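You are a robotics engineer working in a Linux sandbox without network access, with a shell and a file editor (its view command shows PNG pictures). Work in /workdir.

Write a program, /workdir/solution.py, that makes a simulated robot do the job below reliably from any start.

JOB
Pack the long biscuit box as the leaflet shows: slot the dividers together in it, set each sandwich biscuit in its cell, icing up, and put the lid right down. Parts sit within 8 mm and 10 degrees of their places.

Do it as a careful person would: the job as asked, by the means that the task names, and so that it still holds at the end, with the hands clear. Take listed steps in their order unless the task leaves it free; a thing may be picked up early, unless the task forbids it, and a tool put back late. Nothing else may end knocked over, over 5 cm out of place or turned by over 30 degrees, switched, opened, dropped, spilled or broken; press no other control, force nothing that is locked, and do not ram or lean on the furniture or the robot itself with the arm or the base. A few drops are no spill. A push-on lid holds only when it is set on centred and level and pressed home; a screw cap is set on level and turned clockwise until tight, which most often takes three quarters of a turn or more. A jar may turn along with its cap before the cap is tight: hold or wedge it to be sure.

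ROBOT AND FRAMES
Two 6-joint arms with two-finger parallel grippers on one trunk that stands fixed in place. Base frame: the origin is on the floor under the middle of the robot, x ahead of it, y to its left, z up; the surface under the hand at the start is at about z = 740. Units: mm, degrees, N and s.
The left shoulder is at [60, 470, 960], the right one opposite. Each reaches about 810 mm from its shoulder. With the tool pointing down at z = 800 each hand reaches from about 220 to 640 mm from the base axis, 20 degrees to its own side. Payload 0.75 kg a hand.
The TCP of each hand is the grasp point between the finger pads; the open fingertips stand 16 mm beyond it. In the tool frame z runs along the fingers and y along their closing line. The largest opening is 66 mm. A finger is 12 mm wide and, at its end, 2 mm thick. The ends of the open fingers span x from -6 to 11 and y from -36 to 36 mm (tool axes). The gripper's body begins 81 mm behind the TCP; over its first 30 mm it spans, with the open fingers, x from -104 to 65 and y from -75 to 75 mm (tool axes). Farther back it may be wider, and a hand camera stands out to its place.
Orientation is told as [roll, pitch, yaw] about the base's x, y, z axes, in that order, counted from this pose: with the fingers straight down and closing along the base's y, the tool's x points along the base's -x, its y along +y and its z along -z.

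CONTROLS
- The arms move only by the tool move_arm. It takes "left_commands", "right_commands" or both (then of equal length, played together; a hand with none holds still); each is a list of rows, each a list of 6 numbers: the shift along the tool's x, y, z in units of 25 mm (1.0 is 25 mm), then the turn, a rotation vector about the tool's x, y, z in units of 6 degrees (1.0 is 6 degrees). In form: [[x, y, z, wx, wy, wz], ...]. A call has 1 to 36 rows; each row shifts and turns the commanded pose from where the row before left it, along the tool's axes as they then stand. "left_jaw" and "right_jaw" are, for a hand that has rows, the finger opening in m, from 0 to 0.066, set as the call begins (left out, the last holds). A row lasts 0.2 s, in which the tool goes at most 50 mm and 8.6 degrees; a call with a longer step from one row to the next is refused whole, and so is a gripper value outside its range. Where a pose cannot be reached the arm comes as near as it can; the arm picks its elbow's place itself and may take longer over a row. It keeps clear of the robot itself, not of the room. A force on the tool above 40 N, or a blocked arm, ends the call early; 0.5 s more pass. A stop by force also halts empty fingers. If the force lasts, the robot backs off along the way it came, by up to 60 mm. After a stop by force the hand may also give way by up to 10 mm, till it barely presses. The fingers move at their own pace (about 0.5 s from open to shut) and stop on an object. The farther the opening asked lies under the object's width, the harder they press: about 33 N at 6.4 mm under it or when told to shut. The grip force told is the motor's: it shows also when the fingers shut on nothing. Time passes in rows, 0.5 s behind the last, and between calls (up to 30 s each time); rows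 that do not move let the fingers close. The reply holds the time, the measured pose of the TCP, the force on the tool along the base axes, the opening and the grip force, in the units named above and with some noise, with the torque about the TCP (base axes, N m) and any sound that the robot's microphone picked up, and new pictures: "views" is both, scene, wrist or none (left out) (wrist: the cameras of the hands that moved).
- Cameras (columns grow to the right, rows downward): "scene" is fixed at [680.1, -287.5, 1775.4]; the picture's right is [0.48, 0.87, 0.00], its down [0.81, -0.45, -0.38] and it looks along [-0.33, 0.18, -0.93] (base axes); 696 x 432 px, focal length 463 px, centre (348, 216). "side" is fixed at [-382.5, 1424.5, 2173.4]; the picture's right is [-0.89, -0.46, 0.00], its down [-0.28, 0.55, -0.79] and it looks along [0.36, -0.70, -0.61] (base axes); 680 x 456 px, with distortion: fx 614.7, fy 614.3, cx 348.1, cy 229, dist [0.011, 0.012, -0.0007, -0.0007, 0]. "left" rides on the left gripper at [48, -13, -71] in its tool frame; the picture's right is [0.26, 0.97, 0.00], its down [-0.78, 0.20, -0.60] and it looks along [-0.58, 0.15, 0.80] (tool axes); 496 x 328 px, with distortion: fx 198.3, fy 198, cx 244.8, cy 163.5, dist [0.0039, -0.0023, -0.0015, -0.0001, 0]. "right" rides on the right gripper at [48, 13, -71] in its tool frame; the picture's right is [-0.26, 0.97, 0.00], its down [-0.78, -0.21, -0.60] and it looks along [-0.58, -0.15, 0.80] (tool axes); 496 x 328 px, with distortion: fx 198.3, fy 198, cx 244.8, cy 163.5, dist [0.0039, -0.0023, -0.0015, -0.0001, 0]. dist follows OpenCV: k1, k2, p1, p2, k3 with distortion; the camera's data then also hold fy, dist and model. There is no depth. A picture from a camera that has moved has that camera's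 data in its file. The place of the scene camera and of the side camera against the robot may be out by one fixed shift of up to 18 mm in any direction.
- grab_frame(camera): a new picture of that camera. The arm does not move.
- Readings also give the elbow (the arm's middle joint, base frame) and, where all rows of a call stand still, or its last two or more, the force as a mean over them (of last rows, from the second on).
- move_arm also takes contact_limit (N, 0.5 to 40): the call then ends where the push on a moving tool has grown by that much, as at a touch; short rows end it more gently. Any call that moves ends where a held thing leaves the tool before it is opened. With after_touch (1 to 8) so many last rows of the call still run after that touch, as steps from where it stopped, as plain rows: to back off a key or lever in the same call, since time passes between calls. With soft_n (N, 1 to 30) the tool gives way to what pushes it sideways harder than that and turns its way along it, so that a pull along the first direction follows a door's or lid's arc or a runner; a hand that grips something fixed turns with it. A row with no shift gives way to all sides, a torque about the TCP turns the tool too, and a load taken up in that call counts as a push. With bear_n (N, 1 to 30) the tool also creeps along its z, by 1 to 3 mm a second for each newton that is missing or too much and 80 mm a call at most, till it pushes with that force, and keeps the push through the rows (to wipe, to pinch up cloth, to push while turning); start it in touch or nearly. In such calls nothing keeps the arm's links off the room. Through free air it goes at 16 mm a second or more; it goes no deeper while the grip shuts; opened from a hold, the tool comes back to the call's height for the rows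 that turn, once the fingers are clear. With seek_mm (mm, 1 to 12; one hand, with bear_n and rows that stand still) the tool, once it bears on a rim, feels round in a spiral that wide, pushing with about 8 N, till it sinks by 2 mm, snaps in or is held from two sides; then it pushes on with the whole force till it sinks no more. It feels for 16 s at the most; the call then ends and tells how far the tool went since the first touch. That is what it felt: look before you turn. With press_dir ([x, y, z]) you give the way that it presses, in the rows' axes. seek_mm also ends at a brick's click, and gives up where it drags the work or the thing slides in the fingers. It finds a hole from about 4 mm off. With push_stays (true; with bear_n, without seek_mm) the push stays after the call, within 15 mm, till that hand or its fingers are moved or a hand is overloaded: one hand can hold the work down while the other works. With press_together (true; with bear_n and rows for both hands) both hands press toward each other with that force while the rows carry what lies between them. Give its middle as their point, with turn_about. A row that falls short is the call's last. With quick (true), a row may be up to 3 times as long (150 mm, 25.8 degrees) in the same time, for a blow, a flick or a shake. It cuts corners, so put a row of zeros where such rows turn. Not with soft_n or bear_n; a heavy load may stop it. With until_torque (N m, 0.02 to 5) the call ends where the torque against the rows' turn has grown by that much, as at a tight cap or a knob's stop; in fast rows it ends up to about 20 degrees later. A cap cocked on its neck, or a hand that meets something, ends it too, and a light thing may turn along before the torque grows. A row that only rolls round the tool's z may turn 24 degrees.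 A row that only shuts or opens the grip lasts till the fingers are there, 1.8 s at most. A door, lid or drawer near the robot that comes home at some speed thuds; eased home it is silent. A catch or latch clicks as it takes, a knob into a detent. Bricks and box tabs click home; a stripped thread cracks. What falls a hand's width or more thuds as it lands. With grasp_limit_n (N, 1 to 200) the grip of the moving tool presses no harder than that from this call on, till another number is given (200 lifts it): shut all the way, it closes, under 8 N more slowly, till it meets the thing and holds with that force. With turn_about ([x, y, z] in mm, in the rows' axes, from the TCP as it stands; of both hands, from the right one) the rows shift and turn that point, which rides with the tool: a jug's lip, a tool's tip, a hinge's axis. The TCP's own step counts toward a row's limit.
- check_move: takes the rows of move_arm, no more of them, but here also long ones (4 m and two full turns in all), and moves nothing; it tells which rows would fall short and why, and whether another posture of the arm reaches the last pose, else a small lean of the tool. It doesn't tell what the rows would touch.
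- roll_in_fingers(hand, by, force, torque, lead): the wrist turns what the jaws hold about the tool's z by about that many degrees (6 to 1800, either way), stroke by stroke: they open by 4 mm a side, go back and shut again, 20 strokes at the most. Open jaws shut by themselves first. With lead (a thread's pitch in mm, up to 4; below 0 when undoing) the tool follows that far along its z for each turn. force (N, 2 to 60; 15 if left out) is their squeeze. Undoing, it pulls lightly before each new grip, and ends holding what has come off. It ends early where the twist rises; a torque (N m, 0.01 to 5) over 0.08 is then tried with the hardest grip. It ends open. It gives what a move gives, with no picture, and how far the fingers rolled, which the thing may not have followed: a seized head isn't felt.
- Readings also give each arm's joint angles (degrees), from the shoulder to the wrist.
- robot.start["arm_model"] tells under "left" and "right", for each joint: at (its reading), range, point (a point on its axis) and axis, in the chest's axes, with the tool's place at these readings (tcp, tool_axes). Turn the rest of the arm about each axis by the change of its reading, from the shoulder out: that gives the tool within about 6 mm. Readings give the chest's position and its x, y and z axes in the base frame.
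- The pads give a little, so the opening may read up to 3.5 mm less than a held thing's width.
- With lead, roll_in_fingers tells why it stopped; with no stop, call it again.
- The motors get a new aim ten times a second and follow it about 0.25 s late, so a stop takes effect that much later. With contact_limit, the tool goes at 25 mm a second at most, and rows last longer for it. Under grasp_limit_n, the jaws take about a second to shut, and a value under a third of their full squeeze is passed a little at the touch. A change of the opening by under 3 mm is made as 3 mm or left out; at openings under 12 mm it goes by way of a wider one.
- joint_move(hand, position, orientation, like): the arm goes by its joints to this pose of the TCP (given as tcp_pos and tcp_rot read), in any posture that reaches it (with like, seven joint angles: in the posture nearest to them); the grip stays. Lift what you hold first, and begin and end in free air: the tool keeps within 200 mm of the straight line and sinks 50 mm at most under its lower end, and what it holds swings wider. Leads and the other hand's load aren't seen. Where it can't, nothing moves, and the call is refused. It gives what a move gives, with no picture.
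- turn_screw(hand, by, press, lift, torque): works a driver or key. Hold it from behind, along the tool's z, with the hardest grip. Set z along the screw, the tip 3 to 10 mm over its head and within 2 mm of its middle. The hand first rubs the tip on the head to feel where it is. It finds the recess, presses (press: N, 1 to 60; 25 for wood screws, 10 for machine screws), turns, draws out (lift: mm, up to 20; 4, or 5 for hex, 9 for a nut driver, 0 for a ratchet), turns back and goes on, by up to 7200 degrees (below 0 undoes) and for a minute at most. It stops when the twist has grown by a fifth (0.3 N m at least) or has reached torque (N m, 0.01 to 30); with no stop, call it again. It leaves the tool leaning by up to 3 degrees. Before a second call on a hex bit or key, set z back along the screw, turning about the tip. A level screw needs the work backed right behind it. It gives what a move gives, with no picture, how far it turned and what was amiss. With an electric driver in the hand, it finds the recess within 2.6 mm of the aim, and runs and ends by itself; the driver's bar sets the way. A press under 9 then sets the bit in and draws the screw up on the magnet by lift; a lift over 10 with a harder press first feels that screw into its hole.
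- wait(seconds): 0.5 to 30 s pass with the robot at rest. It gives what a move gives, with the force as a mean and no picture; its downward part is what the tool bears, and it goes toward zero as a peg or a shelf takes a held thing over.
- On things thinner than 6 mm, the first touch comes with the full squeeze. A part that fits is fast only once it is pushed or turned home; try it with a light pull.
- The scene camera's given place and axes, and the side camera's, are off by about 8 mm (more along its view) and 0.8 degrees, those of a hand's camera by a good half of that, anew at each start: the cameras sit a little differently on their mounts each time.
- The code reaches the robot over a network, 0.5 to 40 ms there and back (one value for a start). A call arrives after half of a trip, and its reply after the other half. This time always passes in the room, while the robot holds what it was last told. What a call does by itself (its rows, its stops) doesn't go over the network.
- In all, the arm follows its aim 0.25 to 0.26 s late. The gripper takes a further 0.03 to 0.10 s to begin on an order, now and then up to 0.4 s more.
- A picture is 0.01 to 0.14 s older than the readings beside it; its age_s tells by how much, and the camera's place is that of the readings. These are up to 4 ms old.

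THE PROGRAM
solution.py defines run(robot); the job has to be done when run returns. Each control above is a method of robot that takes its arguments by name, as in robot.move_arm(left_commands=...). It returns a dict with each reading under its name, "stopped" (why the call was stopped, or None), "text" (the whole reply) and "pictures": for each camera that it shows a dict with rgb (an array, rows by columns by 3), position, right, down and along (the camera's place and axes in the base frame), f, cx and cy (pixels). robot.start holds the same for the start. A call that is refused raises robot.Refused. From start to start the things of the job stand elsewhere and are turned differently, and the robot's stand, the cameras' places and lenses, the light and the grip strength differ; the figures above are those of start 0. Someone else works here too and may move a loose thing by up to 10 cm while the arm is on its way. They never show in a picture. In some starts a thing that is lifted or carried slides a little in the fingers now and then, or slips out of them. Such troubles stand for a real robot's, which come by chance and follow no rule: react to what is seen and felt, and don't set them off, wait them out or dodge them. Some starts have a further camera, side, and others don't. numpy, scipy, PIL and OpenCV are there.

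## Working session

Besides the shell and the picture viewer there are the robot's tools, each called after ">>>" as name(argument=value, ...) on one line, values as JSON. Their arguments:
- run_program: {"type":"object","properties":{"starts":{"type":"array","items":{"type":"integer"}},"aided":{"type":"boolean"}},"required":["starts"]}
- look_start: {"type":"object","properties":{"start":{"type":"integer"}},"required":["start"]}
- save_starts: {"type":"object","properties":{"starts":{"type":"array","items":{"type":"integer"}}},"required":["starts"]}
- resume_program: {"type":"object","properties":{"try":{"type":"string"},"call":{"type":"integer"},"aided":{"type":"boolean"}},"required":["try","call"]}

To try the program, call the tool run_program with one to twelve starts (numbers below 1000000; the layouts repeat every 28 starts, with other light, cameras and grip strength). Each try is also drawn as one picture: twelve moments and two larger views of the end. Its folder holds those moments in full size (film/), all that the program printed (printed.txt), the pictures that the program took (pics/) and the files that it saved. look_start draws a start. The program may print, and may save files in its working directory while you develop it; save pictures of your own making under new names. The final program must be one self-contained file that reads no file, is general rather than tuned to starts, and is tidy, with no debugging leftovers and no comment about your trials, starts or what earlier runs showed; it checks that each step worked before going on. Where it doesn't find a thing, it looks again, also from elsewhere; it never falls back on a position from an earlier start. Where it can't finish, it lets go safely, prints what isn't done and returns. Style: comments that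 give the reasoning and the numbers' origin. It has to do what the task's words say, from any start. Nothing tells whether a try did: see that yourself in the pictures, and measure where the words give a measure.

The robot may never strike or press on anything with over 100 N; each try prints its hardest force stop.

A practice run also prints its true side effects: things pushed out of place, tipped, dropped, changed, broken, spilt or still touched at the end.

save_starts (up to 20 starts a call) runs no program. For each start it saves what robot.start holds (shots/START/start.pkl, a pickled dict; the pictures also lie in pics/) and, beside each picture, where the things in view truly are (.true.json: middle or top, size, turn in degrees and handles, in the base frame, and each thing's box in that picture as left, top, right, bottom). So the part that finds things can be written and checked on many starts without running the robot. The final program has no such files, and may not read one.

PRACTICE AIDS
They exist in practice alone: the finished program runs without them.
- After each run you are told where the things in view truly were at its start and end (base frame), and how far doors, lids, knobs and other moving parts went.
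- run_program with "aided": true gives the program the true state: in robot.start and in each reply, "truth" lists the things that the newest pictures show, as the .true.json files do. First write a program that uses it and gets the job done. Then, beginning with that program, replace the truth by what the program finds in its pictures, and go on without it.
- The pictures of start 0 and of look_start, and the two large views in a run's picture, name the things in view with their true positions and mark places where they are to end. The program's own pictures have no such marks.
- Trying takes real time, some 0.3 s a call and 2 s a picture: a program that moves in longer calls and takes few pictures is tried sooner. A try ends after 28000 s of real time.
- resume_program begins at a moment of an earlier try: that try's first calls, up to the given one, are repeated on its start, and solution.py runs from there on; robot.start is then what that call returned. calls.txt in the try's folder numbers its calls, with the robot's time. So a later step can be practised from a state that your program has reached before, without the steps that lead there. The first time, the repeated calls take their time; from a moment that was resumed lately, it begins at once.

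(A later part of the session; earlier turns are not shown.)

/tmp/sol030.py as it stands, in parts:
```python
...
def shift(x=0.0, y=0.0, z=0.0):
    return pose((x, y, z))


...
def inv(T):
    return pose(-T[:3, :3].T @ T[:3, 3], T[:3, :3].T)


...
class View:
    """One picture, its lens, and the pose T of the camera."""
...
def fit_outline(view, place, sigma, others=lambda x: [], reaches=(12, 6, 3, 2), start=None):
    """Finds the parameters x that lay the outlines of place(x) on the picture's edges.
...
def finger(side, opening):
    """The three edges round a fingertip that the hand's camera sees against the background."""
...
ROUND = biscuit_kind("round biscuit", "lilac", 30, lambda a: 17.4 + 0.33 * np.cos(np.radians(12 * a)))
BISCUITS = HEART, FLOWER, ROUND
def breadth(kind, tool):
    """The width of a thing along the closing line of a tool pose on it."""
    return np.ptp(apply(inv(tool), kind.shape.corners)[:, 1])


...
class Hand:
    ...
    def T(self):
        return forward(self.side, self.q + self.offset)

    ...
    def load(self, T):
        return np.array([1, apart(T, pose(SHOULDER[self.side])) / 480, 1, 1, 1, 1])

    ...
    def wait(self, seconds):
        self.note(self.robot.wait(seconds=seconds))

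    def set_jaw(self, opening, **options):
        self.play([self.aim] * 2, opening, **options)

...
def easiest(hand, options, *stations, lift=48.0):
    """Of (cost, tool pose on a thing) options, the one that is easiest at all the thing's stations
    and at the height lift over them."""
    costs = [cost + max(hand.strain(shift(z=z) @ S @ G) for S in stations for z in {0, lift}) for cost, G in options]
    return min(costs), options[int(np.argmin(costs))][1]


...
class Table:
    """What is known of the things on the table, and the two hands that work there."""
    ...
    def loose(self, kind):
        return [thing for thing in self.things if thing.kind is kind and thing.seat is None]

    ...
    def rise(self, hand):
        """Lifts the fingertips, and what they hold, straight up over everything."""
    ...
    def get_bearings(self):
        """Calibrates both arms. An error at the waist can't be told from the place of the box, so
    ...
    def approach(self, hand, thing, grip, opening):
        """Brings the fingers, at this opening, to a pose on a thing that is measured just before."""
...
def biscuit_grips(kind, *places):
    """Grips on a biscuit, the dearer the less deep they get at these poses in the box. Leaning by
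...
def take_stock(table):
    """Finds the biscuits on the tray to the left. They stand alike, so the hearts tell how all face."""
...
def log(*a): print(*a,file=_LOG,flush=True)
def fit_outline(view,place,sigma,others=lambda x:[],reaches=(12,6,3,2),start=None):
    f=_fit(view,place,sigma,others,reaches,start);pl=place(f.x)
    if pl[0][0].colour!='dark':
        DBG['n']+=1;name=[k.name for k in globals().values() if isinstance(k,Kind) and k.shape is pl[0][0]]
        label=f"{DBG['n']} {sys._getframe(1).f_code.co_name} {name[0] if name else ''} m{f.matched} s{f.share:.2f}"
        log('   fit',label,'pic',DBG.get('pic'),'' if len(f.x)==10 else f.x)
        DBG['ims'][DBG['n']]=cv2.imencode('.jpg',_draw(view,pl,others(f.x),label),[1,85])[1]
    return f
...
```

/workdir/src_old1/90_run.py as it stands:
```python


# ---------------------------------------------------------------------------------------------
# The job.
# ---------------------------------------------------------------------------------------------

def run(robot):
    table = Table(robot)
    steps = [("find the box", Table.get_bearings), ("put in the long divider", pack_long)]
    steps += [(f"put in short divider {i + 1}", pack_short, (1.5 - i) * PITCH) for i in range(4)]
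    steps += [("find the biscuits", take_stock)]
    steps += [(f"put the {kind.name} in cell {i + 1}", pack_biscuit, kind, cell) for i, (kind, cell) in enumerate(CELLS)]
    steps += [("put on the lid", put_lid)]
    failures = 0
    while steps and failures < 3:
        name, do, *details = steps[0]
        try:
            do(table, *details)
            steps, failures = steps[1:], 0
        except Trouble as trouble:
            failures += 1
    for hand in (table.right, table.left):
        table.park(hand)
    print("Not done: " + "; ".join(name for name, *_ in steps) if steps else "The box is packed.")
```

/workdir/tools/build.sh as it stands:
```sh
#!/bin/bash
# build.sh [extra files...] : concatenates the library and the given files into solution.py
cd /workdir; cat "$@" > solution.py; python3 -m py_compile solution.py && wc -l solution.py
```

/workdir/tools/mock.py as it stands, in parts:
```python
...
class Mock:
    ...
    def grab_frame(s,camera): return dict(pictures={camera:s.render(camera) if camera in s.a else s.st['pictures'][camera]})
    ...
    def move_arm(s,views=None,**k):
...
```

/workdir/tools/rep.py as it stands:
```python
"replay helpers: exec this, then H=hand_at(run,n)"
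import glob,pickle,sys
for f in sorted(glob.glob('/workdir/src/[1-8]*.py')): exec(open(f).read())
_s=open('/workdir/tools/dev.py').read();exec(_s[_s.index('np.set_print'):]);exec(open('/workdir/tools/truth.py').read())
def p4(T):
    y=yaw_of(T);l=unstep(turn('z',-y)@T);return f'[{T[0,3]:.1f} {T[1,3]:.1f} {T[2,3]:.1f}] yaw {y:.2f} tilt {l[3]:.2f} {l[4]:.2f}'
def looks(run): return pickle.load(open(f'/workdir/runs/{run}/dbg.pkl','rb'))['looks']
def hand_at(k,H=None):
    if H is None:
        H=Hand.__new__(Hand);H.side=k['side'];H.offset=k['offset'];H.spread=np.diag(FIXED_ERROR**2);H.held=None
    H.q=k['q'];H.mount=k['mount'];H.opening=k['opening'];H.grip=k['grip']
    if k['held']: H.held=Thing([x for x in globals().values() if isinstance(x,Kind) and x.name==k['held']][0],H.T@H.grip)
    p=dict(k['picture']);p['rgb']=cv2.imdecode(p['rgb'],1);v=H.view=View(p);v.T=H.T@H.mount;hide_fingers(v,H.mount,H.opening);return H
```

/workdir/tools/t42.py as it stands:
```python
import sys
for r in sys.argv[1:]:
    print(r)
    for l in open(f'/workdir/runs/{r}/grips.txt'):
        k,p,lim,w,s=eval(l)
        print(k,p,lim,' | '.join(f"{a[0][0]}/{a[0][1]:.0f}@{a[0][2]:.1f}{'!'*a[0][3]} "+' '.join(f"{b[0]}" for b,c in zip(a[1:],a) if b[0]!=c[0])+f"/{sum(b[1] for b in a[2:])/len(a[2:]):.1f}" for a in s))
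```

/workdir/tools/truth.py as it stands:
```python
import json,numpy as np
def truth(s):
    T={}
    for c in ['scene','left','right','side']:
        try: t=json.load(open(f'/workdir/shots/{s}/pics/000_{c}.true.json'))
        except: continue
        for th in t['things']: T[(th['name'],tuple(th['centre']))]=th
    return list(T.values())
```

```bash
cd /workdir && python3 tools/t42.py 036_start92
```

```text
036_start92
f [314.0, 287.0] 1.6 32.7/0@1.1! 32.9/0.5 | 31.2/1@1.2 /1.4 | 31.4/1@1.1 31.2/1.4 | 31.4/1@1.1 31.2/1.6 | 32.1/3@1.3 33.4/0.2
f [394.0, 241.0] 3.6 31.0/0@1.1! 31.2/0.6 | 30.0/2@1.2! /1.5 | 30.0/2@1.2! /1.1 | 30.0/2@1.1! /1.5 | 30.2/2@1.1! 30.0/1.1
f [472.0, 195.0] 1.6 31.5/2@1.5! /2.0 | 32.7/0@0.9! 32.9/0.2 | 31.0/2@1.1 34.0/0.2 | 31.2/2@1.1 34.0/0.0 | 31.0/1@1.1 34.0/0.1
h [346.0, 160.0] 2.6 30.6/3@1.6! /2.8 | 30.8/3@1.0! /3.0 | 30.8/3@1.1! /2.8 | 30.8/3@1.0! /2.6 | 30.8/3@0.9! 30.6/2.7
h [379.0, 303.0] 3.6 31.0/0@1.2! 31.4/0.6 | 30.2/1@1.2! /1.2 | 30.2/1@1.2! 30.0/1.4 | 30.2/2@1.1! /1.0 | 30.2/2@1.1! 30.0/1.4
h [411.0, 176.0] 1.6 31.7/1@1.4! /1.8 | 32.9/0@1.0! 33.1/0.6 | 32.7/0@1.0! 32.9/0.6 | 32.5/0@0.9! 32.9 32.7/0.2 | 32.9/0@0.9 /0.6
h [443.0, 320.0] 2.6 33.2/0@1.5! 32.9 31.5/0.3 | 31.7/0@0.9 /0.5 | 31.9/0@1.4 /0.7 | 31.9/0@1.6 /0.3 | 31.7/0@1.6 31.9/0.6
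r [520.0, 273.0] 3.6 33.4/1@1.5! 31.2 27.0 32.1/7.9 | 31.7/0@1.8 /0.2 | 31.7/0@0.9 /0.2 | 31.7/0@0.9 /0.1 | 31.7/0@0.9 /0.0
r [536.0, 209.0] 1.6 33.1/2@1.0! 32.9/1.9 | 33.6/1@1.0! 34.0/0.4 | 34.0/1@1.6 33.8 34.0/0.6 | 34.0/1@0.9 /0.8 | 34.4/1@5.5 /0.8
```

```bash
cd /workdir && n=$(grep -n wait runs/036_start92/calls.txt | head -1 | cut -d: -f1); sed -n "$((n-4)),$((n+1))p" runs/036_start92/calls.txt; cat > solution.py <<'E'
import pickle,time
import numpy as np
def run(robot):
    F=[]
    def film(tag,mm,lim,n):
        r0=robot.wait(seconds=.5)
        r=robot.move_arm(left_commands=[[0,0,0,0,0,0]],right_commands=[[0,0,-0.1,0,0,0]],left_jaw=mm/1000,grasp_limit_n=lim)
        print(tag,'call took',round(r['time']-r0['time'],2),r['left_opening'],r['left_grip_force'])
        fr=[]
        for i in range(n):
            g=robot.grab_frame(camera='left');fr.append((g['taken'],g['pictures']['left']))
        r=robot.wait(seconds=.5);print(fr[0][0],fr[-1][0],g['text'][:200],r['time']-r0['time'],r['left_opening'],r['left_grip_force'])
        F.append((tag,r0,fr,r))
    print(robot.start['left_opening'])
    film('lim2',0,2,12)
    pickle.dump(F,open('film.pkl','wb'))
E
```

```text
32 57.4 s move_arm
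33 59.3 s move_arm
34 61.4 s move_arm
35 62.5 s move_arm
36 63.5 s wait
37 64.5 s wait
```

>>> resume_program(try="036_start92", call=34)

```text
start 92: the program ran to its end; ended at 65 s after 15 calls; force stops 0; side effects: gb flower1 is still touched; picture: runs/037_start92/film.png
truly, at the start (base frame, mm): long biscuit box middle [372.0, -60.0, 757.0], turned -85.0 degrees; long divider middle [315.0, -402.0, 759.0], turned 93.0 degrees; short divider middle [495.0, -292.0, 759.0], turned 7.0 degrees; short divider middle [501.0, -342.0, 759.0], turned 7.0 degrees; short divider middle [507.0, -392.0, 759.0], turned 7.0 degrees; short divider middle [512.0, -441.0, 759.0], turned 7.0 degrees; heart sandwich biscuit middle [410.0, 176.0, 754.0], turned -76.0 degrees; flower sandwich biscuit middle [313.0, 287.0, 754.0], turned -76.0 degrees; round sandwich biscuit middle [522.0, 273.0, 754.0], turned -76.0 degrees; heart sandwich biscuit middle [377.0, 304.0, 754.0], turned -76.0 degrees; flower sandwich biscuit middle [474.0, 192.0, 754.0], turned -76.0 degrees; flower sandwich biscuit middle [330.0, 223.0, 754.0], turned -76.0 degrees; heart sandwich biscuit middle [441.0, 320.0, 754.0], turned -76.0 degrees; round sandwich biscuit middle [538.0, 209.0, 754.0], turned -76.0 degrees; flower sandwich biscuit middle [394.0, 240.0, 754.0], turned -76.0 degrees; heart sandwich biscuit middle [346.0, 159.0, 754.0], turned -76.0 degrees
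truly, at the end (base frame, mm): long biscuit box middle [372.0, -60.0, 757.0], turned -85.0 degrees; long divider middle [315.0, -402.0, 759.0], turned 93.0 degrees; short divider middle [495.0, -292.0, 759.0], turned 7.0 degrees; short divider middle [501.0, -342.0, 759.0], turned 7.0 degrees; short divider middle [507.0, -392.0, 759.0], turned 7.0 degrees; short divider middle [512.0, -441.0, 759.0], turned 7.0 degrees; heart sandwich biscuit middle [410.0, 176.0, 754.0], turned -76.0 degrees; flower sandwich biscuit middle [313.0, 287.0, 754.0], turned -76.0 degrees; round sandwich biscuit middle [522.0, 273.0, 754.0], turned -76.0 degrees; heart sandwich biscuit middle [377.0, 304.0, 754.0], turned -76.0 degrees; flower sandwich biscuit middle [474.0, 192.0, 754.0], turned -76.0 degrees; flower sandwich biscuit middle [330.0, 223.0, 754.0], turned -76.0 degrees; heart sandwich biscuit middle [441.0, 320.0, 754.0], turned -76.0 degrees; round sandwich biscuit middle [538.0, 209.0, 754.0], turned -76.0 degrees; flower sandwich biscuit middle [394.0, 240.0, 754.0], turned -76.0 degrees; heart sandwich biscuit middle [346.0, 159.0, 754.0], turned -76.0 degrees
50.9
lim2 call took 1.3 35.3 1.3
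  taken 2.500000000000007 29.6 10.4
```

```bash
cd /workdir && cat > solution.py <<'E'
import pickle,time
import numpy as np
def run(robot):
    F=[]
    def film(tag,mm,lim,n):
        robot.move_arm(left_commands=[[0]*6]*2,left_jaw=.056,grasp_limit_n=200)
        r0=robot.wait(seconds=.5)
        r=robot.move_arm(left_commands=[[0,0,0,0,0,0]],right_commands=[[0,0,-0.1,0,0,0]],left_jaw=mm/1000,grasp_limit_n=lim)
        print(tag,'call took',round(r['time']-r0['time'],2),r['left_opening'],r['left_grip_force'])
        fr=[]
        for i in range(n):
            g=robot.grab_frame(camera='left');fr.append(g['pictures']['left']);time.sleep(.05)
        r=robot.wait(seconds=.5);print(round(r['time']-r0['time'],2),r['left_opening'],r['left_grip_force'])
        F.append((tag,{k:v for k,v in r0.items() if k!='pictures'},fr,{k:v for k,v in r.items() if k!='pictures'}))
    for lim in (1,2,1,3): film(lim,0,lim,36)
    robot.move_arm(left_commands=[[0]*6]*2,left_jaw=.056,grasp_limit_n=200)
    pickle.dump(F,open('film.pkl','wb'))
E
cat > tools/t43.py <<'E'
exec(open('/workdir/tools/rep.py').read())
F=pickle.load(open(f'/workdir/runs/{sys.argv[1]}/film.pkl','rb'))
mount=[k['mount'] for k in looks('030_start92') if k['side']=='left' and k['mount'] is not None][0]
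for tag,r0,fr,r in F:
    out=[];o=r['left_opening']
    for p in fr[::-1]:
        v=View(p)
        fs=[fit_outline(v,lambda x:[(finger(s,g),inv(mount)@shift(0,s*x[0]/2,0)) for s in(1,-1)],[5],reaches=(6,3,2)) for g in (o,o+4)]
        i=int(np.argmax([f.matched for f in fs]));o=o+4*i+fs[i].x[0];out.append(o)
    print(tag,' '.join(f'{o:.1f}' for o in out[::-1]),'| read',r['left_opening'],'age',fr[0].get('age_s'))
E
```

```text
(no output)
```

>>> resume_program(try="036_start92", call=34)

```text
start 92: the program ran to its end; ended at 90 s after 161 calls; force stops 0; side effects: none; picture: runs/038_start92/film.png
truly, at the start (base frame, mm): long biscuit box middle [372.0, -60.0, 757.0], turned -85.0 degrees; long divider middle [315.0, -402.0, 759.0], turned 93.0 degrees; short divider middle [495.0, -292.0, 759.0], turned 7.0 degrees; short divider middle [501.0, -342.0, 759.0], turned 7.0 degrees; short divider middle [507.0, -392.0, 759.0], turned 7.0 degrees; short divider middle [512.0, -441.0, 759.0], turned 7.0 degrees; heart sandwich biscuit middle [410.0, 176.0, 754.0], turned -76.0 degrees; flower sandwich biscuit middle [313.0, 287.0, 754.0], turned -76.0 degrees; round sandwich biscuit middle [522.0, 273.0, 754.0], turned -76.0 degrees; heart sandwich biscuit middle [377.0, 304.0, 754.0], turned -76.0 degrees; flower sandwich biscuit middle [474.0, 192.0, 754.0], turned -76.0 degrees; flower sandwich biscuit middle [330.0, 223.0, 754.0], turned -76.0 degrees; heart sandwich biscuit middle [441.0, 320.0, 754.0], turned -76.0 degrees; round sandwich biscuit middle [538.0, 209.0, 754.0], turned -76.0 degrees; flower sandwich biscuit middle [394.0, 240.0, 754.0], turned -76.0 degrees; heart sandwich biscuit middle [346.0, 159.0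, 754.0], turned -76.0 degrees
truly, at the end (base frame, mm): long biscuit box middle [372.0, -60.0, 757.0], turned -85.0 degrees; long divider middle [315.0, -402.0, 759.0], turned 93.0 degrees; short divider middle [495.0, -292.0, 759.0], turned 7.0 degrees; short divider middle [501.0, -342.0, 759.0], turned 7.0 degrees; short divider middle [507.0, -392.0, 759.0], turned 7.0 degrees; short divider middle [512.0, -441.0, 759.0], turned 7.0 degrees; heart sandwich biscuit middle [410.0, 176.0, 754.0], turned -76.0 degrees; flower sandwich biscuit middle [313.0, 287.0, 754.0], turned -76.0 degrees; round sandwich biscuit middle [522.0, 272.0, 754.0], turned -76.0 degrees; heart sandwich biscuit middle [377.0, 304.0, 754.0], turned -76.0 degrees; flower sandwich biscuit middle [474.0, 192.0, 754.0], turned -76.0 degrees; flower sandwich biscuit middle [330.0, 223.0, 754.0], turned -76.0 degrees; heart sandwich biscuit middle [441.0, 320.0, 754.0], turned -76.0 degrees; round sandwich biscuit middle [538.0, 209.0, 754.0], turned -76.0 degrees; flower sandwich biscuit middle [394.0, 240.0, 754.0], turned -76.0 degrees; heart sandwich biscuit middle [346.0, 159.0, 754.0], turned -76.0 degrees
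1 call took 0.8 46.0 0.0
4.4 34.2 0.0
2 call took 1.2 40.1 0.1
4.8 30.6 2.8
1 call took 1.3 39.5 0.0
4.8 33.6 0.5
3 call took 1.3 39.7 0.0
4.8 31.2 1.9
```

```bash
cd /workdir && python3 tools/t43.py 038_start92
```

```text
1 46.1 46.0 44.2 43.1 43.1 41.1 40.1 40.1 38.1 37.1 37.1 35.5 35.3 35.1 34.9 34.6 34.6 34.5 34.5 34.4 34.4 34.4 34.4 34.4 34.4 34.4 34.4 34.4 34.4 34.4 34.4 34.4 34.4 34.4 34.4 34.4 | read 34.2 age 0.039
2 40.1 40.1 37.3 37.1 37.1 35.4 35.1 34.9 34.7 34.6 34.5 34.5 34.5 34.4 34.1 33.3 33.0 33.3 33.3 32.8 32.1 31.5 30.9 30.7 30.9 31.0 30.8 30.6 30.5 30.5 30.6 30.6 30.6 30.7 30.7 30.7 | read 30.6 age 0.033
1 39.6 39.6 36.7 36.7 35.5 35.3 34.9 34.6 34.3 34.2 34.1 34.0 34.0 34.0 34.0 33.9 33.9 33.9 33.9 33.9 33.9 33.9 33.9 33.9 33.9 33.9 33.9 33.9 33.9 33.9 33.9 34.0 33.9 33.9 33.9 33.9 | read 33.6 age 0.039
3 39.9 36.9 36.9 36.9 35.4 35.2 34.9 34.7 34.4 34.3 34.2 33.8 33.2 32.5 32.3 32.5 32.4 31.9 31.7 31.7 31.8 31.7 31.2 31.1 31.0 31.1 31.2 31.2 31.3 31.4 31.4 31.4 31.4 31.4 31.4 31.4 | read 31.2 age 0.036
```

```bash
cd /workdir && cat > tools/x_grip.py <<'E'

def run(robot):
    out=open('grips.txt','w')
    table=Table(robot);table.get_bearings();take_stock(table);hand=table.left
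    things=sorted([t for k in BISCUITS for t in table.loose(k)],key=lambda t:(t.kind.name,t.T[0,3]))
    for i,b in enumerate(things):
        try:
            c,grip=easiest(hand,biscuit_grips(b.kind),b.T)
            w=breadth(b.kind,grip);table.approach(hand,b,grip,w+17);s=[]
            for rep in range(9):
                o=hand.opening
                hand.set_jaw(0.0,grasp_limit_n=1.0);a=[o,hand.opening,hand.squeeze]
                hand.wait(1.5);a+=[hand.opening,hand.squeeze]
                s.append(a);hand.set_jaw(w+12+(rep*.9+i*.3)%3,grasp_limit_n=200)
            print(repr((b.kind.name[0],b.T[:2,3].round().tolist(),round(float(w),1),s)),file=out,flush=True);table.rise(hand)
        except Trouble as t: pass
E
tools/build.sh src/[1-8]*.py src/90_run.py tools/x_grip.py
cat > tools/t44.py <<'E'
import sys
for r in sys.argv[1:]:
    print(r)
    for l in open(f'/workdir/runs/{r}/grips.txt'):
        k,p,w,s=eval(l)
        print(k,p,' | '.join(f"{33+(a[0]-33)%3:.1f}>"+(f"{a[1]}/{a[2]:.0f}>" if abs(a[1]-a[3])>.5 else '')+f"{a[3]}/{a[4]}" for a in s))
E
```

```text
1580 solution.py
```

>>> run_program(starts=[92])

```text
start 92: the program ran to its end; ended at 652 s after 367 calls; force stops 0; side effects: gb flower4 broken; gb heart6 broken; gb round7 broken; gb flower8 broken; gb heart9 broken; picture: runs/039_start92/film.png
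truly, at the start (base frame, mm): long biscuit box middle [372.0, -60.0, 757.0], turned -85.0 degrees; long divider middle [315.0, -402.0, 759.0], turned 93.0 degrees; short divider middle [495.0, -292.0, 759.0], turned 7.0 degrees; short divider middle [501.0, -342.0, 759.0], turned 7.0 degrees; short divider middle [507.0, -392.0, 759.0], turned 7.0 degrees; short divider middle [512.0, -441.0, 759.0], turned 7.0 degrees; heart sandwich biscuit middle [410.0, 176.0, 754.0], turned -76.0 degrees; flower sandwich biscuit middle [313.0, 287.0, 754.0], turned -76.0 degrees; round sandwich biscuit middle [522.0, 273.0, 754.0], turned -76.0 degrees; heart sandwich biscuit middle [377.0, 304.0, 754.0], turned -76.0 degrees; flower sandwich biscuit middle [474.0, 192.0, 754.0], turned -76.0 degrees; flower sandwich biscuit middle [330.0, 223.0, 754.0], turned -76.0 degrees; heart sandwich biscuit middle [441.0, 320.0, 754.0], turned -76.0 degrees; round sandwich biscuit middle [538.0, 209.0, 754.0], turned -76.0 degrees; flower sandwich biscuit middle [394.0, 240.0, 754.0], turned -76.0 degrees; heart sandwich biscuit middle [346.0, 159.0, 754.0], turned -76.0 degrees
truly, at the end (base frame, mm): long biscuit box middle [372.0, -60.0, 757.0], turned -85.0 degrees; long divider middle [315.0, -402.0, 759.0], turned 93.0 degrees; short divider middle [495.0, -292.0, 759.0], turned 7.0 degrees; short divider middle [501.0, -342.0, 759.0], turned 7.0 degrees; short divider middle [507.0, -392.0, 759.0], turned 7.0 degrees; short divider middle [512.0, -441.0, 759.0], turned 7.0 degrees; heart sandwich biscuit middle [408.0, 178.0, 754.0], turned -75.0 degrees; flower sandwich biscuit middle [314.0, 287.0, 754.0], turned -76.0 degrees; round sandwich biscuit middle [519.0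, 273.0, 754.0], turned -73.0 degrees; heart sandwich biscuit middle [380.0, 305.0, 754.0], turned -76.0 degrees; flower sandwich biscuit middle [472.0, 194.0, 754.0], turned -75.0 degrees; flower sandwich biscuit middle [329.0, 225.0, 754.0], turned -75.0 degrees; heart sandwich biscuit middle [440.0, 322.0, 754.0], turned -75.0 degrees; round sandwich biscuit middle [540.0, 207.0, 754.0], turned -75.0 degrees; flower sandwich biscuit middle [391.0, 242.0, 754.0], turned -74.0 degrees; heart sandwich biscuit middle [346.0, 160.0, 754.0], turned -75.0 degrees
```

```bash
cd /workdir && python3 tools/t44.py 039_start92
```

```text
039_start92
f [313.0, 287.0] 35.9>33.2/0.9 | 34.4>33.6/1.1 | 35.7>33.2/1.1 | 33.3>31.0/3.0 | 34.0>33.2/0.7 | 35.3>33.6/0.8 | 35.7>31.5/8>30.4/2.8 | 33.5>30.4/3.1 | 34.4>33.6/0.5
f [329.0, 223.0] 33.7>33.8/0.8 | 34.9>34.0/0.7 | 33.1>30.6/2.7 | 33.5>28.7/1>29.8/3.0 | 34.9>31.0/8>29.1/3.1 | 35.1>31.4/9>29.3/3.6 | 33.3>29.6/3.5 | 33.6>33.1/0.9 | 34.9>29.8/1>29.1/4.0
f [392.0, 240.0] 35.9>30.2/3.5 | 35.3>31.5/9>27.2/6.8 | 33.3>31.9/11>28.3/3.6 | 34.2>29.3/6>27.2/4.2 | 35.1>31.4/1.0 | 35.3>31.5/0.7 | 33.6>31.0/0.8 | 34.0>28.1/3.2 | 35.1>31.4/0.9
f [472.0, 194.0] 35.9>29.3/3.3 | 35.3>29.3/1>27.9/3.7 | 35.9>32.1/1>27.7/3.1 | 34.0>28.1/2>28.7/2.8 | 34.5>28.7/3.2 | 35.7>31.7/0.4 | 33.8>29.3/2.5 | 35.3>31.5/1.0 | 35.5>31.7/0.9
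h [346.0, 159.0] 33.7>29.8/1>28.7/3.5 | 35.7>32.9/1.0 | 33.8>33.1/1>29.1/2.5 | 34.2>33.2/1>28.1/3.6 | 35.1>27.2/3.4 | 33.3>27.6/3.5 | 34.6>30.8/0.3 | 34.7>31.2/0.9 | 33.1>28.1/0>27.0/2.7
h [379.0, 303.0] 35.9>33.4/1.2 | 33.5>30.2/10>30.8/2.8 | 33.8>29.4/3.5 | 34.5>33.8/0.8 | 35.9>30.6/0>30.0/3.0 | 33.1>33.4/1.0 | 34.4>33.6/0.8 | 35.7>31.0/9>30.0/3.7 | 33.1>29.6/3.7
h [411.0, 175.0] 33.7>28.1/8>29.4/4.0 | 33.5>29.1/3.5 | 34.0>33.4/0.5 | 35.3>29.6/3.1 | 35.7>33.1/0.8 | 34.0>33.2/0.8 | 35.1>30.4/1>29.4/3.6 | 35.5>30.0/0>29.1/3.1 | 34.0>33.2/0.5
h [443.0, 319.0] 35.9>30.4/9>29.3/3.5 | 33.3>33.4/1.1 | 34.4>33.6/0>29.4/3.7 | 35.3>32.1/1.3 | 33.3>33.4/1>27.4/9.5 | 33.8>28.7/3.2 | 34.5>31.0/1.1 | 33.1>29.3/2.1 | 34.2>31.5/1.0
r [519.0, 273.0] 33.0>35.1/0.7 | 33.1>35.3/1>30.8/3.5 | 33.8>32.5/10>31.7/3.0 | 34.8>30.2/9>31.0/4.1 | 35.9>35.1/0>31.2/3.4 | 34.0>34.6/1.2 | 34.6>31.9/2.1 | 35.9>35.1/9>34.0/1.7 | 34.1>34.6/1.0
r [535.0, 209.0] 35.6>35.0/0.8 | 33.9>31.0/3.2 | 35.0>34.4/1.3 | 35.4>34.6/1.2 | 33.7>32.7/8>29.1/4.2 | 34.0>33.2/0.8 | 35.2>30.8/2.3 | 35.7>32.9/0.7 | 33.8>31.4/9>28.7/4.0
```

```bash
cd /workdir && cat > tools/x_grip.py <<'E'

import time
def run(robot):
    out=open('grips.txt','w')
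    table=Table(robot);table.get_bearings();take_stock(table);hand=table.left;sign=1
    things=sorted([t for k in BISCUITS for t in table.loose(k)],key=lambda t:(t.kind.name,t.T[0,3]))
    for i,b in enumerate(things):
        try:
            c,grip=easiest(hand,biscuit_grips(b.kind),b.T)
            w=breadth(b.kind,grip);table.approach(hand,b,grip,w+17);s=[];V='ABCDABCDAB'[i]
            for rep in range(8):
                o=hand.opening
                if V in 'AB':
                    sign=-sign
                    robot.move_arm(left_commands=[[0]*6],right_commands=[[0,0,0.1*sign,0,0,0]],left_jaw=0.0,grasp_limit_n=1 if V=='A' else 2.5)
                    time.sleep(3.5);hand.wait(.5)
                else: hand.set_jaw(w-1.8,grasp_limit_n=15 if V=='C' else 7)
                a=[o,hand.opening,hand.squeeze]
                hand.wait(1.5);a+=[hand.opening,hand.squeeze]
                s.append(a);hand.set_jaw(w+(15 if V in 'AB' else 6)+(rep*.9+i*.3)%3,grasp_limit_n=200)
            print(repr((V+b.kind.name[0],b.T[:2,3].round().tolist(),round(float(w),1),s)),file=out,flush=True);table.rise(hand)
        except Trouble as t: pass
E
tools/build.sh src/[1-8]*.py src/90_run.py tools/x_grip.py
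```

```text
1586 solution.py
```

>>> run_program(starts=[92])

```text
start 92: the program ran to its end; ended at 714 s after 364 calls; force stops 0; side effects: gb flower1 broken; gb flower4 broken; gb round7 broken; gb heart9 broken; picture: runs/040_start92/film.png
truly, at the start (base frame, mm): long biscuit box middle [372.0, -60.0, 757.0], turned -85.0 degrees; long divider middle [315.0, -402.0, 759.0], turned 93.0 degrees; short divider middle [495.0, -292.0, 759.0], turned 7.0 degrees; short divider middle [501.0, -342.0, 759.0], turned 7.0 degrees; short divider middle [507.0, -392.0, 759.0], turned 7.0 degrees; short divider middle [512.0, -441.0, 759.0], turned 7.0 degrees; heart sandwich biscuit middle [410.0, 176.0, 754.0], turned -76.0 degrees; flower sandwich biscuit middle [313.0, 287.0, 754.0], turned -76.0 degrees; round sandwich biscuit middle [522.0, 273.0, 754.0], turned -76.0 degrees; heart sandwich biscuit middle [377.0, 304.0, 754.0], turned -76.0 degrees; flower sandwich biscuit middle [474.0, 192.0, 754.0], turned -76.0 degrees; flower sandwich biscuit middle [330.0, 223.0, 754.0], turned -76.0 degrees; heart sandwich biscuit middle [441.0, 320.0, 754.0], turned -76.0 degrees; round sandwich biscuit middle [538.0, 209.0, 754.0], turned -76.0 degrees; flower sandwich biscuit middle [394.0, 240.0, 754.0], turned -76.0 degrees; heart sandwich biscuit middle [346.0, 159.0, 754.0], turned -76.0 degrees
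truly, at the end (base frame, mm): long biscuit box middle [372.0, -60.0, 757.0], turned -85.0 degrees; long divider middle [315.0, -402.0, 759.0], turned 93.0 degrees; short divider middle [495.0, -292.0, 759.0], turned 7.0 degrees; short divider middle [501.0, -342.0, 759.0], turned 7.0 degrees; short divider middle [507.0, -392.0, 759.0], turned 7.0 degrees; short divider middle [512.0, -441.0, 759.0], turned 7.0 degrees; heart sandwich biscuit middle [415.0, 172.0, 754.0], turned -74.0 degrees; flower sandwich biscuit middle [311.0, 287.0, 754.0], turned -76.0 degrees; round sandwich biscuit middle [523.0, 271.0, 754.0], turned -73.0 degrees; heart sandwich biscuit middle [377.0, 304.0, 754.0], turned -75.0 degrees; flower sandwich biscuit middle [475.0, 191.0, 754.0], turned -75.0 degrees; flower sandwich biscuit middle [329.0, 224.0, 754.0], turned -75.0 degrees; heart sandwich biscuit middle [431.0, 265.0, 754.0], turned -76.0 degrees; round sandwich biscuit middle [539.0, 207.0, 754.0], turned -72.0 degrees; flower sandwich biscuit middle [394.0, 237.0, 754.0], turned -74.0 degrees; heart sandwich biscuit middle [345.0, 162.0, 754.0], turned -74.0 degrees
```

```bash
cd /workdir && python3 tools/t44.py 040_start92
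```

```text
040_start92
Af [314.0, 287.0] 35.9>28.9/3.0 | 34.8>32.1/0.9 | 35.2>28.1/3.1 | 33.1>31.0/1.0 | 34.1>31.5/1.2 | 34.6>28.3/3.5 | 33.5>27.7/3.8 | 33.7>31.0/1.1
Bf [329.0, 223.0] 35.9>29.8/3.8 | 34.8>28.9/4.7 | 35.7>29.4/4.4 | 33.5>29.4/3.5 | 34.6>29.1/4.4 | 35.0>29.1/3.7 | 33.1>27.6/5.0 | 34.6>28.1/3.7
Cf [393.0, 240.0] 35.9>32.1/1>32.7/0.7 | 34.7>31.2/1.5 | 33.2>31.0/0.9 | 33.9>32.7/1.3 | 34.7>31.0/1.4 | 33.0>34.2/0.0 | 33.2>32.7/0.6 | 34.7>31.2/1.4
Df [472.0, 194.0] 35.9>31.7/1.7 | 35.8>30.8/3>32.5/1.4 | 33.4>32.5/0.1 | 34.5>31.9/0.8 | 34.9>33.8/0.0 | 33.0>33.1/0.0 | 33.9>34.0/0.0 | 35.0>34.0/0.0
Ah [346.0, 159.0] 34.1>33.2/1.4 | 35.4>30.6/2.6 | 33.7>28.1/3.6 | 34.2>27.6/3.4 | 35.5>27.2/3.6 | 33.1>29.8/1.3 | 33.9>27.0/3.6 | 35.0>26.0/3.4
Bh [379.0, 303.0] 35.9>28.9/3.8 | 35.7>27.7/5.2 | 33.9>29.8/1.8 | 35.0>28.3/4.1 | 35.4>27.4/4.7 | 33.3>27.7/4.1 | 34.8>28.7/3.0 | 35.5>27.7/3.7
Ch [411.0, 175.0] 33.7>32.1/1.7 | 33.2>31.9/1.0 | 33.9>32.3/1.5 | 35.2>32.9/0.9 | 33.0>32.5/0.7 | 33.4>31.7/1.5 | 34.9>32.7/0.5 | 35.6>32.1/0.8
Ar [521.0, 273.0] 33.0>30.0/3.5 | 33.0>30.6/2.6 | 34.6>33.8/0.8 | 34.8>34.0/0.6 | 33.0>30.8/2.7 | 33.7>30.0/3.3 | 35.0>30.6/2.7 | 35.6>30.8/3.4
Br [536.0, 209.0] 35.8>30.0/3.4 | 33.9>31.2/2.8 | 34.1>28.7/3.8 | 35.8>29.3/3.2 | 33.1>28.3/3.9 | 34.4>28.3/4.1 | 35.4>31.2/1.6 | 33.1>28.7/4.2
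```

```bash
cd /workdir && python3 - <<'E'
import glob,re,numpy as np
out=[]
for f in sorted(glob.glob('runs/02[3-9]_*/log.txt')):
    a=np.array([[float(x) for x in l.split()[2:4]] for l in open(f) if l.startswith('shut')]).reshape(-1,2)
    b=a[(a[:,0]>20)&(a[:,0]<40)]
    if len(b)>=8:
        c=b[b[:,0]<32];full=a[a[:,0]<3][:,1].mean()
        out.append((np.median(c[:,1]/(34.5-c[:,0])) if len(c) else 9,f.split('/')[1][6+3:],b[:,0].min(),full))
print(len(out));print(' '.join(f'{s}:{k:.2f},{m},{fu:.0f}N' for k,s,m,fu in sorted(out)))
E
```

```text
29
92:0.73,27.2,33N 100:0.73,29.6,25N 60:0.73,28.1,33N 107:0.74,29.7,25N 71:0.74,28.4,31N 78:0.74,28.3,33N 58:0.78,30.1,21N 69:0.78,31.1,20N 104:0.78,30.2,24N 91:0.78,29.8,25N 90:0.81,30.8,17N 74:0.82,29.2,27N 73:0.86,31.2,21N 77:0.87,29.4,33N 28:0.93,29.4,30N 29:0.94,29.6,32N 109:0.94,30.2,30N 87:0.95,30.4,26N 111:0.95,29.1,33N 45:0.95,30.0,24N 33:0.99,31.0,24N 47:1.00,28.1,33N 110:1.01,29.6,33N 37:1.02,30.0,33N 67:1.02,29.1,30N 37:1.02,29.6,33N 96:1.03,30.8,22N 94:1.04,29.2,33N 80:1.07,29.8,28N
```

```bash
cd /workdir && cat > tools/x_grip.py <<'E'

def run(robot):
    out=open('grips.txt','w')
    table=Table(robot);table.get_bearings();take_stock(table);hand=table.left
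    things=sorted([t for k in BISCUITS for t in table.loose(k)],key=lambda t:(t.kind.name,t.T[0,3]))
    for i,b in enumerate(things):
        try:
            c,grip=easiest(hand,biscuit_grips(b.kind),b.T)
            w=breadth(b.kind,grip);table.approach(hand,b,grip,w+17);s=[];lim=(11.5,15,19)[i%3]
            for rep in range(10):
                hand.set_jaw(w+6+(rep*.9+i*.3)%3 if rep<7 else w+17,grasp_limit_n=200)
                o=hand.opening
                hand.set_jaw(w-2.0-.8*(b.kind is ROUND),grasp_limit_n=lim)
                a=[o,hand.opening,hand.squeeze]
                hand.wait(1.5);a+=[hand.opening,hand.squeeze]
                s.append(a)
            hand.set_jaw(w+17,grasp_limit_n=200)
            print(repr((f'{lim}'+b.kind.name[0],b.T[:2,3].round().tolist(),round(float(w),1),s)),file=out,flush=True);table.rise(hand)
        except Trouble as t: pass
E
tools/build.sh src/[1-8]*.py src/90_run.py tools/x_grip.py; sed -i 's/f"{33+(a\[0\]-33)%3:.1f}>"+/""+/' tools/t44.py
```

```text
1583 solution.py
```

>>> run_program(starts=[92,90])

```text
start 92: the program ran to its end; ended at 671 s after 418 calls; force stops 0; side effects: gb flower4 broken; gb heart6 broken; picture: runs/041_start92/film.png
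truly, at the start (base frame, mm): long biscuit box middle [372.0, -60.0, 757.0], turned -85.0 degrees; long divider middle [315.0, -402.0, 759.0], turned 93.0 degrees; short divider middle [495.0, -292.0, 759.0], turned 7.0 degrees; short divider middle [501.0, -342.0, 759.0], turned 7.0 degrees; short divider middle [507.0, -392.0, 759.0], turned 7.0 degrees; short divider middle [512.0, -441.0, 759.0], turned 7.0 degrees; heart sandwich biscuit middle [410.0, 176.0, 754.0], turned -76.0 degrees; flower sandwich biscuit middle [313.0, 287.0, 754.0], turned -76.0 degrees; round sandwich biscuit middle [522.0, 273.0, 754.0], turned -76.0 degrees; heart sandwich biscuit middle [377.0, 304.0, 754.0], turned -76.0 degrees; flower sandwich biscuit middle [474.0, 192.0, 754.0], turned -76.0 degrees; flower sandwich biscuit middle [330.0, 223.0, 754.0], turned -76.0 degrees; heart sandwich biscuit middle [441.0, 320.0, 754.0], turned -76.0 degrees; round sandwich biscuit middle [538.0, 209.0, 754.0], turned -76.0 degrees; flower sandwich biscuit middle [394.0, 240.0, 754.0], turned -76.0 degrees; heart sandwich biscuit middle [346.0, 159.0, 754.0], turned -76.0 degrees
truly, at the end (base frame, mm): long biscuit box middle [372.0, -60.0, 757.0], turned -85.0 degrees; long divider middle [315.0, -402.0, 759.0], turned 93.0 degrees; short divider middle [495.0, -292.0, 759.0], turned 7.0 degrees; short divider middle [501.0, -342.0, 759.0], turned 7.0 degrees; short divider middle [507.0, -392.0, 759.0], turned 7.0 degrees; short divider middle [512.0, -441.0, 759.0], turned 7.0 degrees; heart sandwich biscuit middle [409.0, 176.0, 754.0], turned -75.0 degrees; flower sandwich biscuit middle [311.0, 284.0, 754.0], turned -75.0 degrees; round sandwich biscuit middle [519.0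, 272.0, 754.0], turned -73.0 degrees; heart sandwich biscuit middle [377.0, 303.0, 754.0], turned -76.0 degrees; flower sandwich biscuit middle [473.0, 192.0, 754.0], turned -74.0 degrees; flower sandwich biscuit middle [327.0, 222.0, 754.0], turned -74.0 degrees; heart sandwich biscuit middle [441.0, 322.0, 754.0], turned -76.0 degrees; round sandwich biscuit middle [538.0, 207.0, 754.0], turned -72.0 degrees; flower sandwich biscuit middle [396.0, 239.0, 754.0], turned -75.0 degrees; heart sandwich biscuit middle [348.0, 157.0, 754.0], turned -75.0 degrees

start 90: the program ran to its end; ended at 642 s after 409 calls; force stops 0; side effects: none; picture: runs/041_start90/film.png
truly, at the start (base frame, mm): long biscuit box middle [365.0, -124.0, 757.0], turned -101.0 degrees; long divider middle [337.0, -433.0, 759.0], turned -91.0 degrees; short divider middle [468.0, -360.0, 759.0], turned -1.0 degrees; short divider middle [467.0, -410.0, 759.0], turned -1.0 degrees; short divider middle [467.0, -460.0, 759.0], turned -1.0 degrees; short divider middle [466.0, -510.0, 759.0], turned -1.0 degrees; heart sandwich biscuit middle [357.0, 142.0, 754.0], turned -104.0 degrees; flower sandwich biscuit middle [325.0, 286.0, 754.0], turned -104.0 degrees; round sandwich biscuit middle [501.0, 175.0, 754.0], turned -104.0 degrees; heart sandwich biscuit middle [389.0, 271.0, 754.0], turned -104.0 degrees; flower sandwich biscuit middle [421.0, 127.0, 754.0], turned -104.0 degrees; flower sandwich biscuit middle [309.0, 222.0, 754.0], turned -104.0 degrees; heart sandwich biscuit middle [453.0, 255.0, 754.0], turned -104.0 degrees; round sandwich biscuit middle [485.0, 111.0, 754.0], turned -104.0 degrees; flower sandwich biscuit middle [373.0, 206.0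, 754.0], turned -104.0 degrees; heart sandwich biscuit middle [293.0, 158.0, 754.0], turned -104.0 degrees
truly, at the end (base frame, mm): long biscuit box middle [365.0, -124.0, 757.0], turned -101.0 degrees; long divider middle [337.0, -433.0, 759.0], turned -91.0 degrees; short divider middle [468.0, -360.0, 759.0], turned -1.0 degrees; short divider middle [467.0, -410.0, 759.0], turned -1.0 degrees; short divider middle [467.0, -460.0, 759.0], turned -1.0 degrees; short divider middle [466.0, -510.0, 759.0], turned -1.0 degrees; heart sandwich biscuit middle [359.0, 139.0, 754.0], turned -103.0 degrees; flower sandwich biscuit middle [325.0, 286.0, 754.0], turned -104.0 degrees; round sandwich biscuit middle [501.0, 173.0, 754.0], turned -105.0 degrees; heart sandwich biscuit middle [388.0, 270.0, 754.0], turned -104.0 degrees; flower sandwich biscuit middle [423.0, 125.0, 754.0], turned -104.0 degrees; flower sandwich biscuit middle [308.0, 221.0, 754.0], turned -105.0 degrees; heart sandwich biscuit middle [454.0, 252.0, 754.0], turned -104.0 degrees; round sandwich biscuit middle [487.0, 106.0, 754.0], turned -103.0 degrees; flower sandwich biscuit middle [375.0, 207.0, 754.0], turned -105.0 degrees; heart sandwich biscuit middle [293.0, 155.0, 754.0], turned -103.0 degrees
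```

```bash
cd /workdir && python3 tools/t44.py 041_start92 041_start90 | sed 's/\.0, / /; s/\.0\]/]/; s/ | /  /g'
```

```text
041_start92
11.5f [314 287] 31.7/1.9  31.7/1.4  31.9/1.7  31.7/2.4  31.9/1.5  32.3/2.0  31.7/1.9  32.5/1.3  32.5/1.6  31.9/1.8
15f [329 223] 32.9/1.0  31.2/1.6  31.2/2.0  32.7/0.9  31.0/1.5  31.7/1.7  31.5/1.1  31.4/1.4  32.5/1.0  31.2/0.8
19f [393 241] 32.5/0.9  32.7/0.8  32.5/0.4  30.8/0.9  30.8/0.8  30.8/1.3  30.8/0.8  30.8/1.0  30.8/2>33.6/0.0  32.3/0.4
11.5f [472 194] 31.9/1.7  32.7/0.8  32.5/1.0  32.7/0.8  32.3/0.8  31.9/0.1  32.5/0.2  33.4/0.1  32.7/0.1  33.6/0.2
15h [347 159] 31.7/1.9  31.9/1.7  32.5/1.5  31.7/1.7  31.9/1.9  32.1/1.8  32.5/1.5  32.5/1.2  32.1/0.9  32.1/1.6
19h [378 303] 32.9/0.2  32.5/0.9  32.7/0.6  32.5/0.9  31.0/1.0  31.0/1.5  32.5/0.3  32.1/1.4  32.3/0.5  30.8/1.1
11.5h [411 175] 31.9/1.7  31.5/1.5  31.9/1.7  32.5/1.7  32.7/1.7  32.1/1.7  31.9/1.9  31.7/2.1  31.7/1.3  31.9/1.3
15h [443 320] 32.1/1.5  32.7/0.6  32.5/0.4  32.1/0.9  32.3/0.6  32.3/1.1  32.7/0.9  32.9/0.3  30.8/2>33.6/0.0  32.1/0.1
19r [521 273] 32.7/2.1  34.0/0.3  32.5/1.0  35.7/0.0  32.5/1.6  33.8/0.6  34.0/1.2  32.5/1.4  33.8/0.8  32.5/1.4
11.5r [535 209] 33.2/1.1  34.0/1.2  34.0/1.8  33.4/0.8  35.3/0.1  35.3/0.0  35.3/0.1  33.4/0.5  35.5/0.0  35.5/0.1
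041_start90
11.5f [308 224] 31.1/1>32.5/1.4  32.0/1.8  32.5/1.5  27.5/10>32.5/0.7  31.6/0.7  31.8/1.3  31.6/1.0  31.6/1.5  31.6/1.3  31.8/1.0
15f [323 289] 32.6/1.5  27.5/11>32.8/0.4  31.6/1.6  31.6/1.3  27.5/9>32.5/0.6  27.4/10>32.6/0.2  27.4/10>32.5/0.4  31.6/0.9  30.3/2>32.8/0.1  27.4/9>32.8/1.0
19f [371 209] 31.3/2.6  32.1/1>33.2/0.8  33.0/0.4  31.5/1.4  33.0/0.0  32.5/0.8  31.3/1.7  33.0/0.8  31.5/1.0  32.5/0.3
11.5f [421 130] 32.6/0.9  32.5/1.1  31.5/1>32.5/1.4  31.8/1.1  33.2/0.9  32.5/1.1  31.6/1.6  31.6/1.4  32.0/0.5  31.6/0.9
15h [294 159] 30.9/3.0  32.5/1.1  31.6/1.0  31.6/1.5  33.0/0.7  32.5/0.1  32.8/5.7  32.5/0.6  32.5/0.6  31.3/1.8
19h [358 144] 30.9/3.6  33.0/0>31.1/18.0  31.8/1.1  33.2/5.1  31.6/1.3  31.6/1.4  28.6/2>32.5/0.7  31.6/1.1  31.6/1.5  31.6/0.8
11.5h [389 273] 36.4/1.3  34.9/1.6  34.9/1.3  30.4/9>36.6/0.3  36.4/0.7  30.1/9>36.6/0.0  35.0/1.1  35.2/1.4  35.2/1.4  35.9/1.5
15h [452 259] 36.0/0.5  36.4/1.2  36.4/1.0  36.0/1.2  35.2/1.4  34.7/1.3  35.2/1.9  35.2/0.7  35.2/1.0  36.0/1.0
19r [484 115] 34.7/1>35.4/6.2  35.4/0.9  33.3/2.0  35.4/1>30.9/11.1  34.3/1.7  29.8/9>35.5/0.7  35.0/1.0  35.0/1.3  29.8/10>35.4/1.0  35.4/1.0
11.5r [499 180] 34.7/1>28.9/10.5  33.5/0.6  33.3/1.5  34.3/0.4  33.3/1.3  33.3/1.3  33.7/0.8  34.2/0.7  33.3/1.1  33.5/0.8
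```

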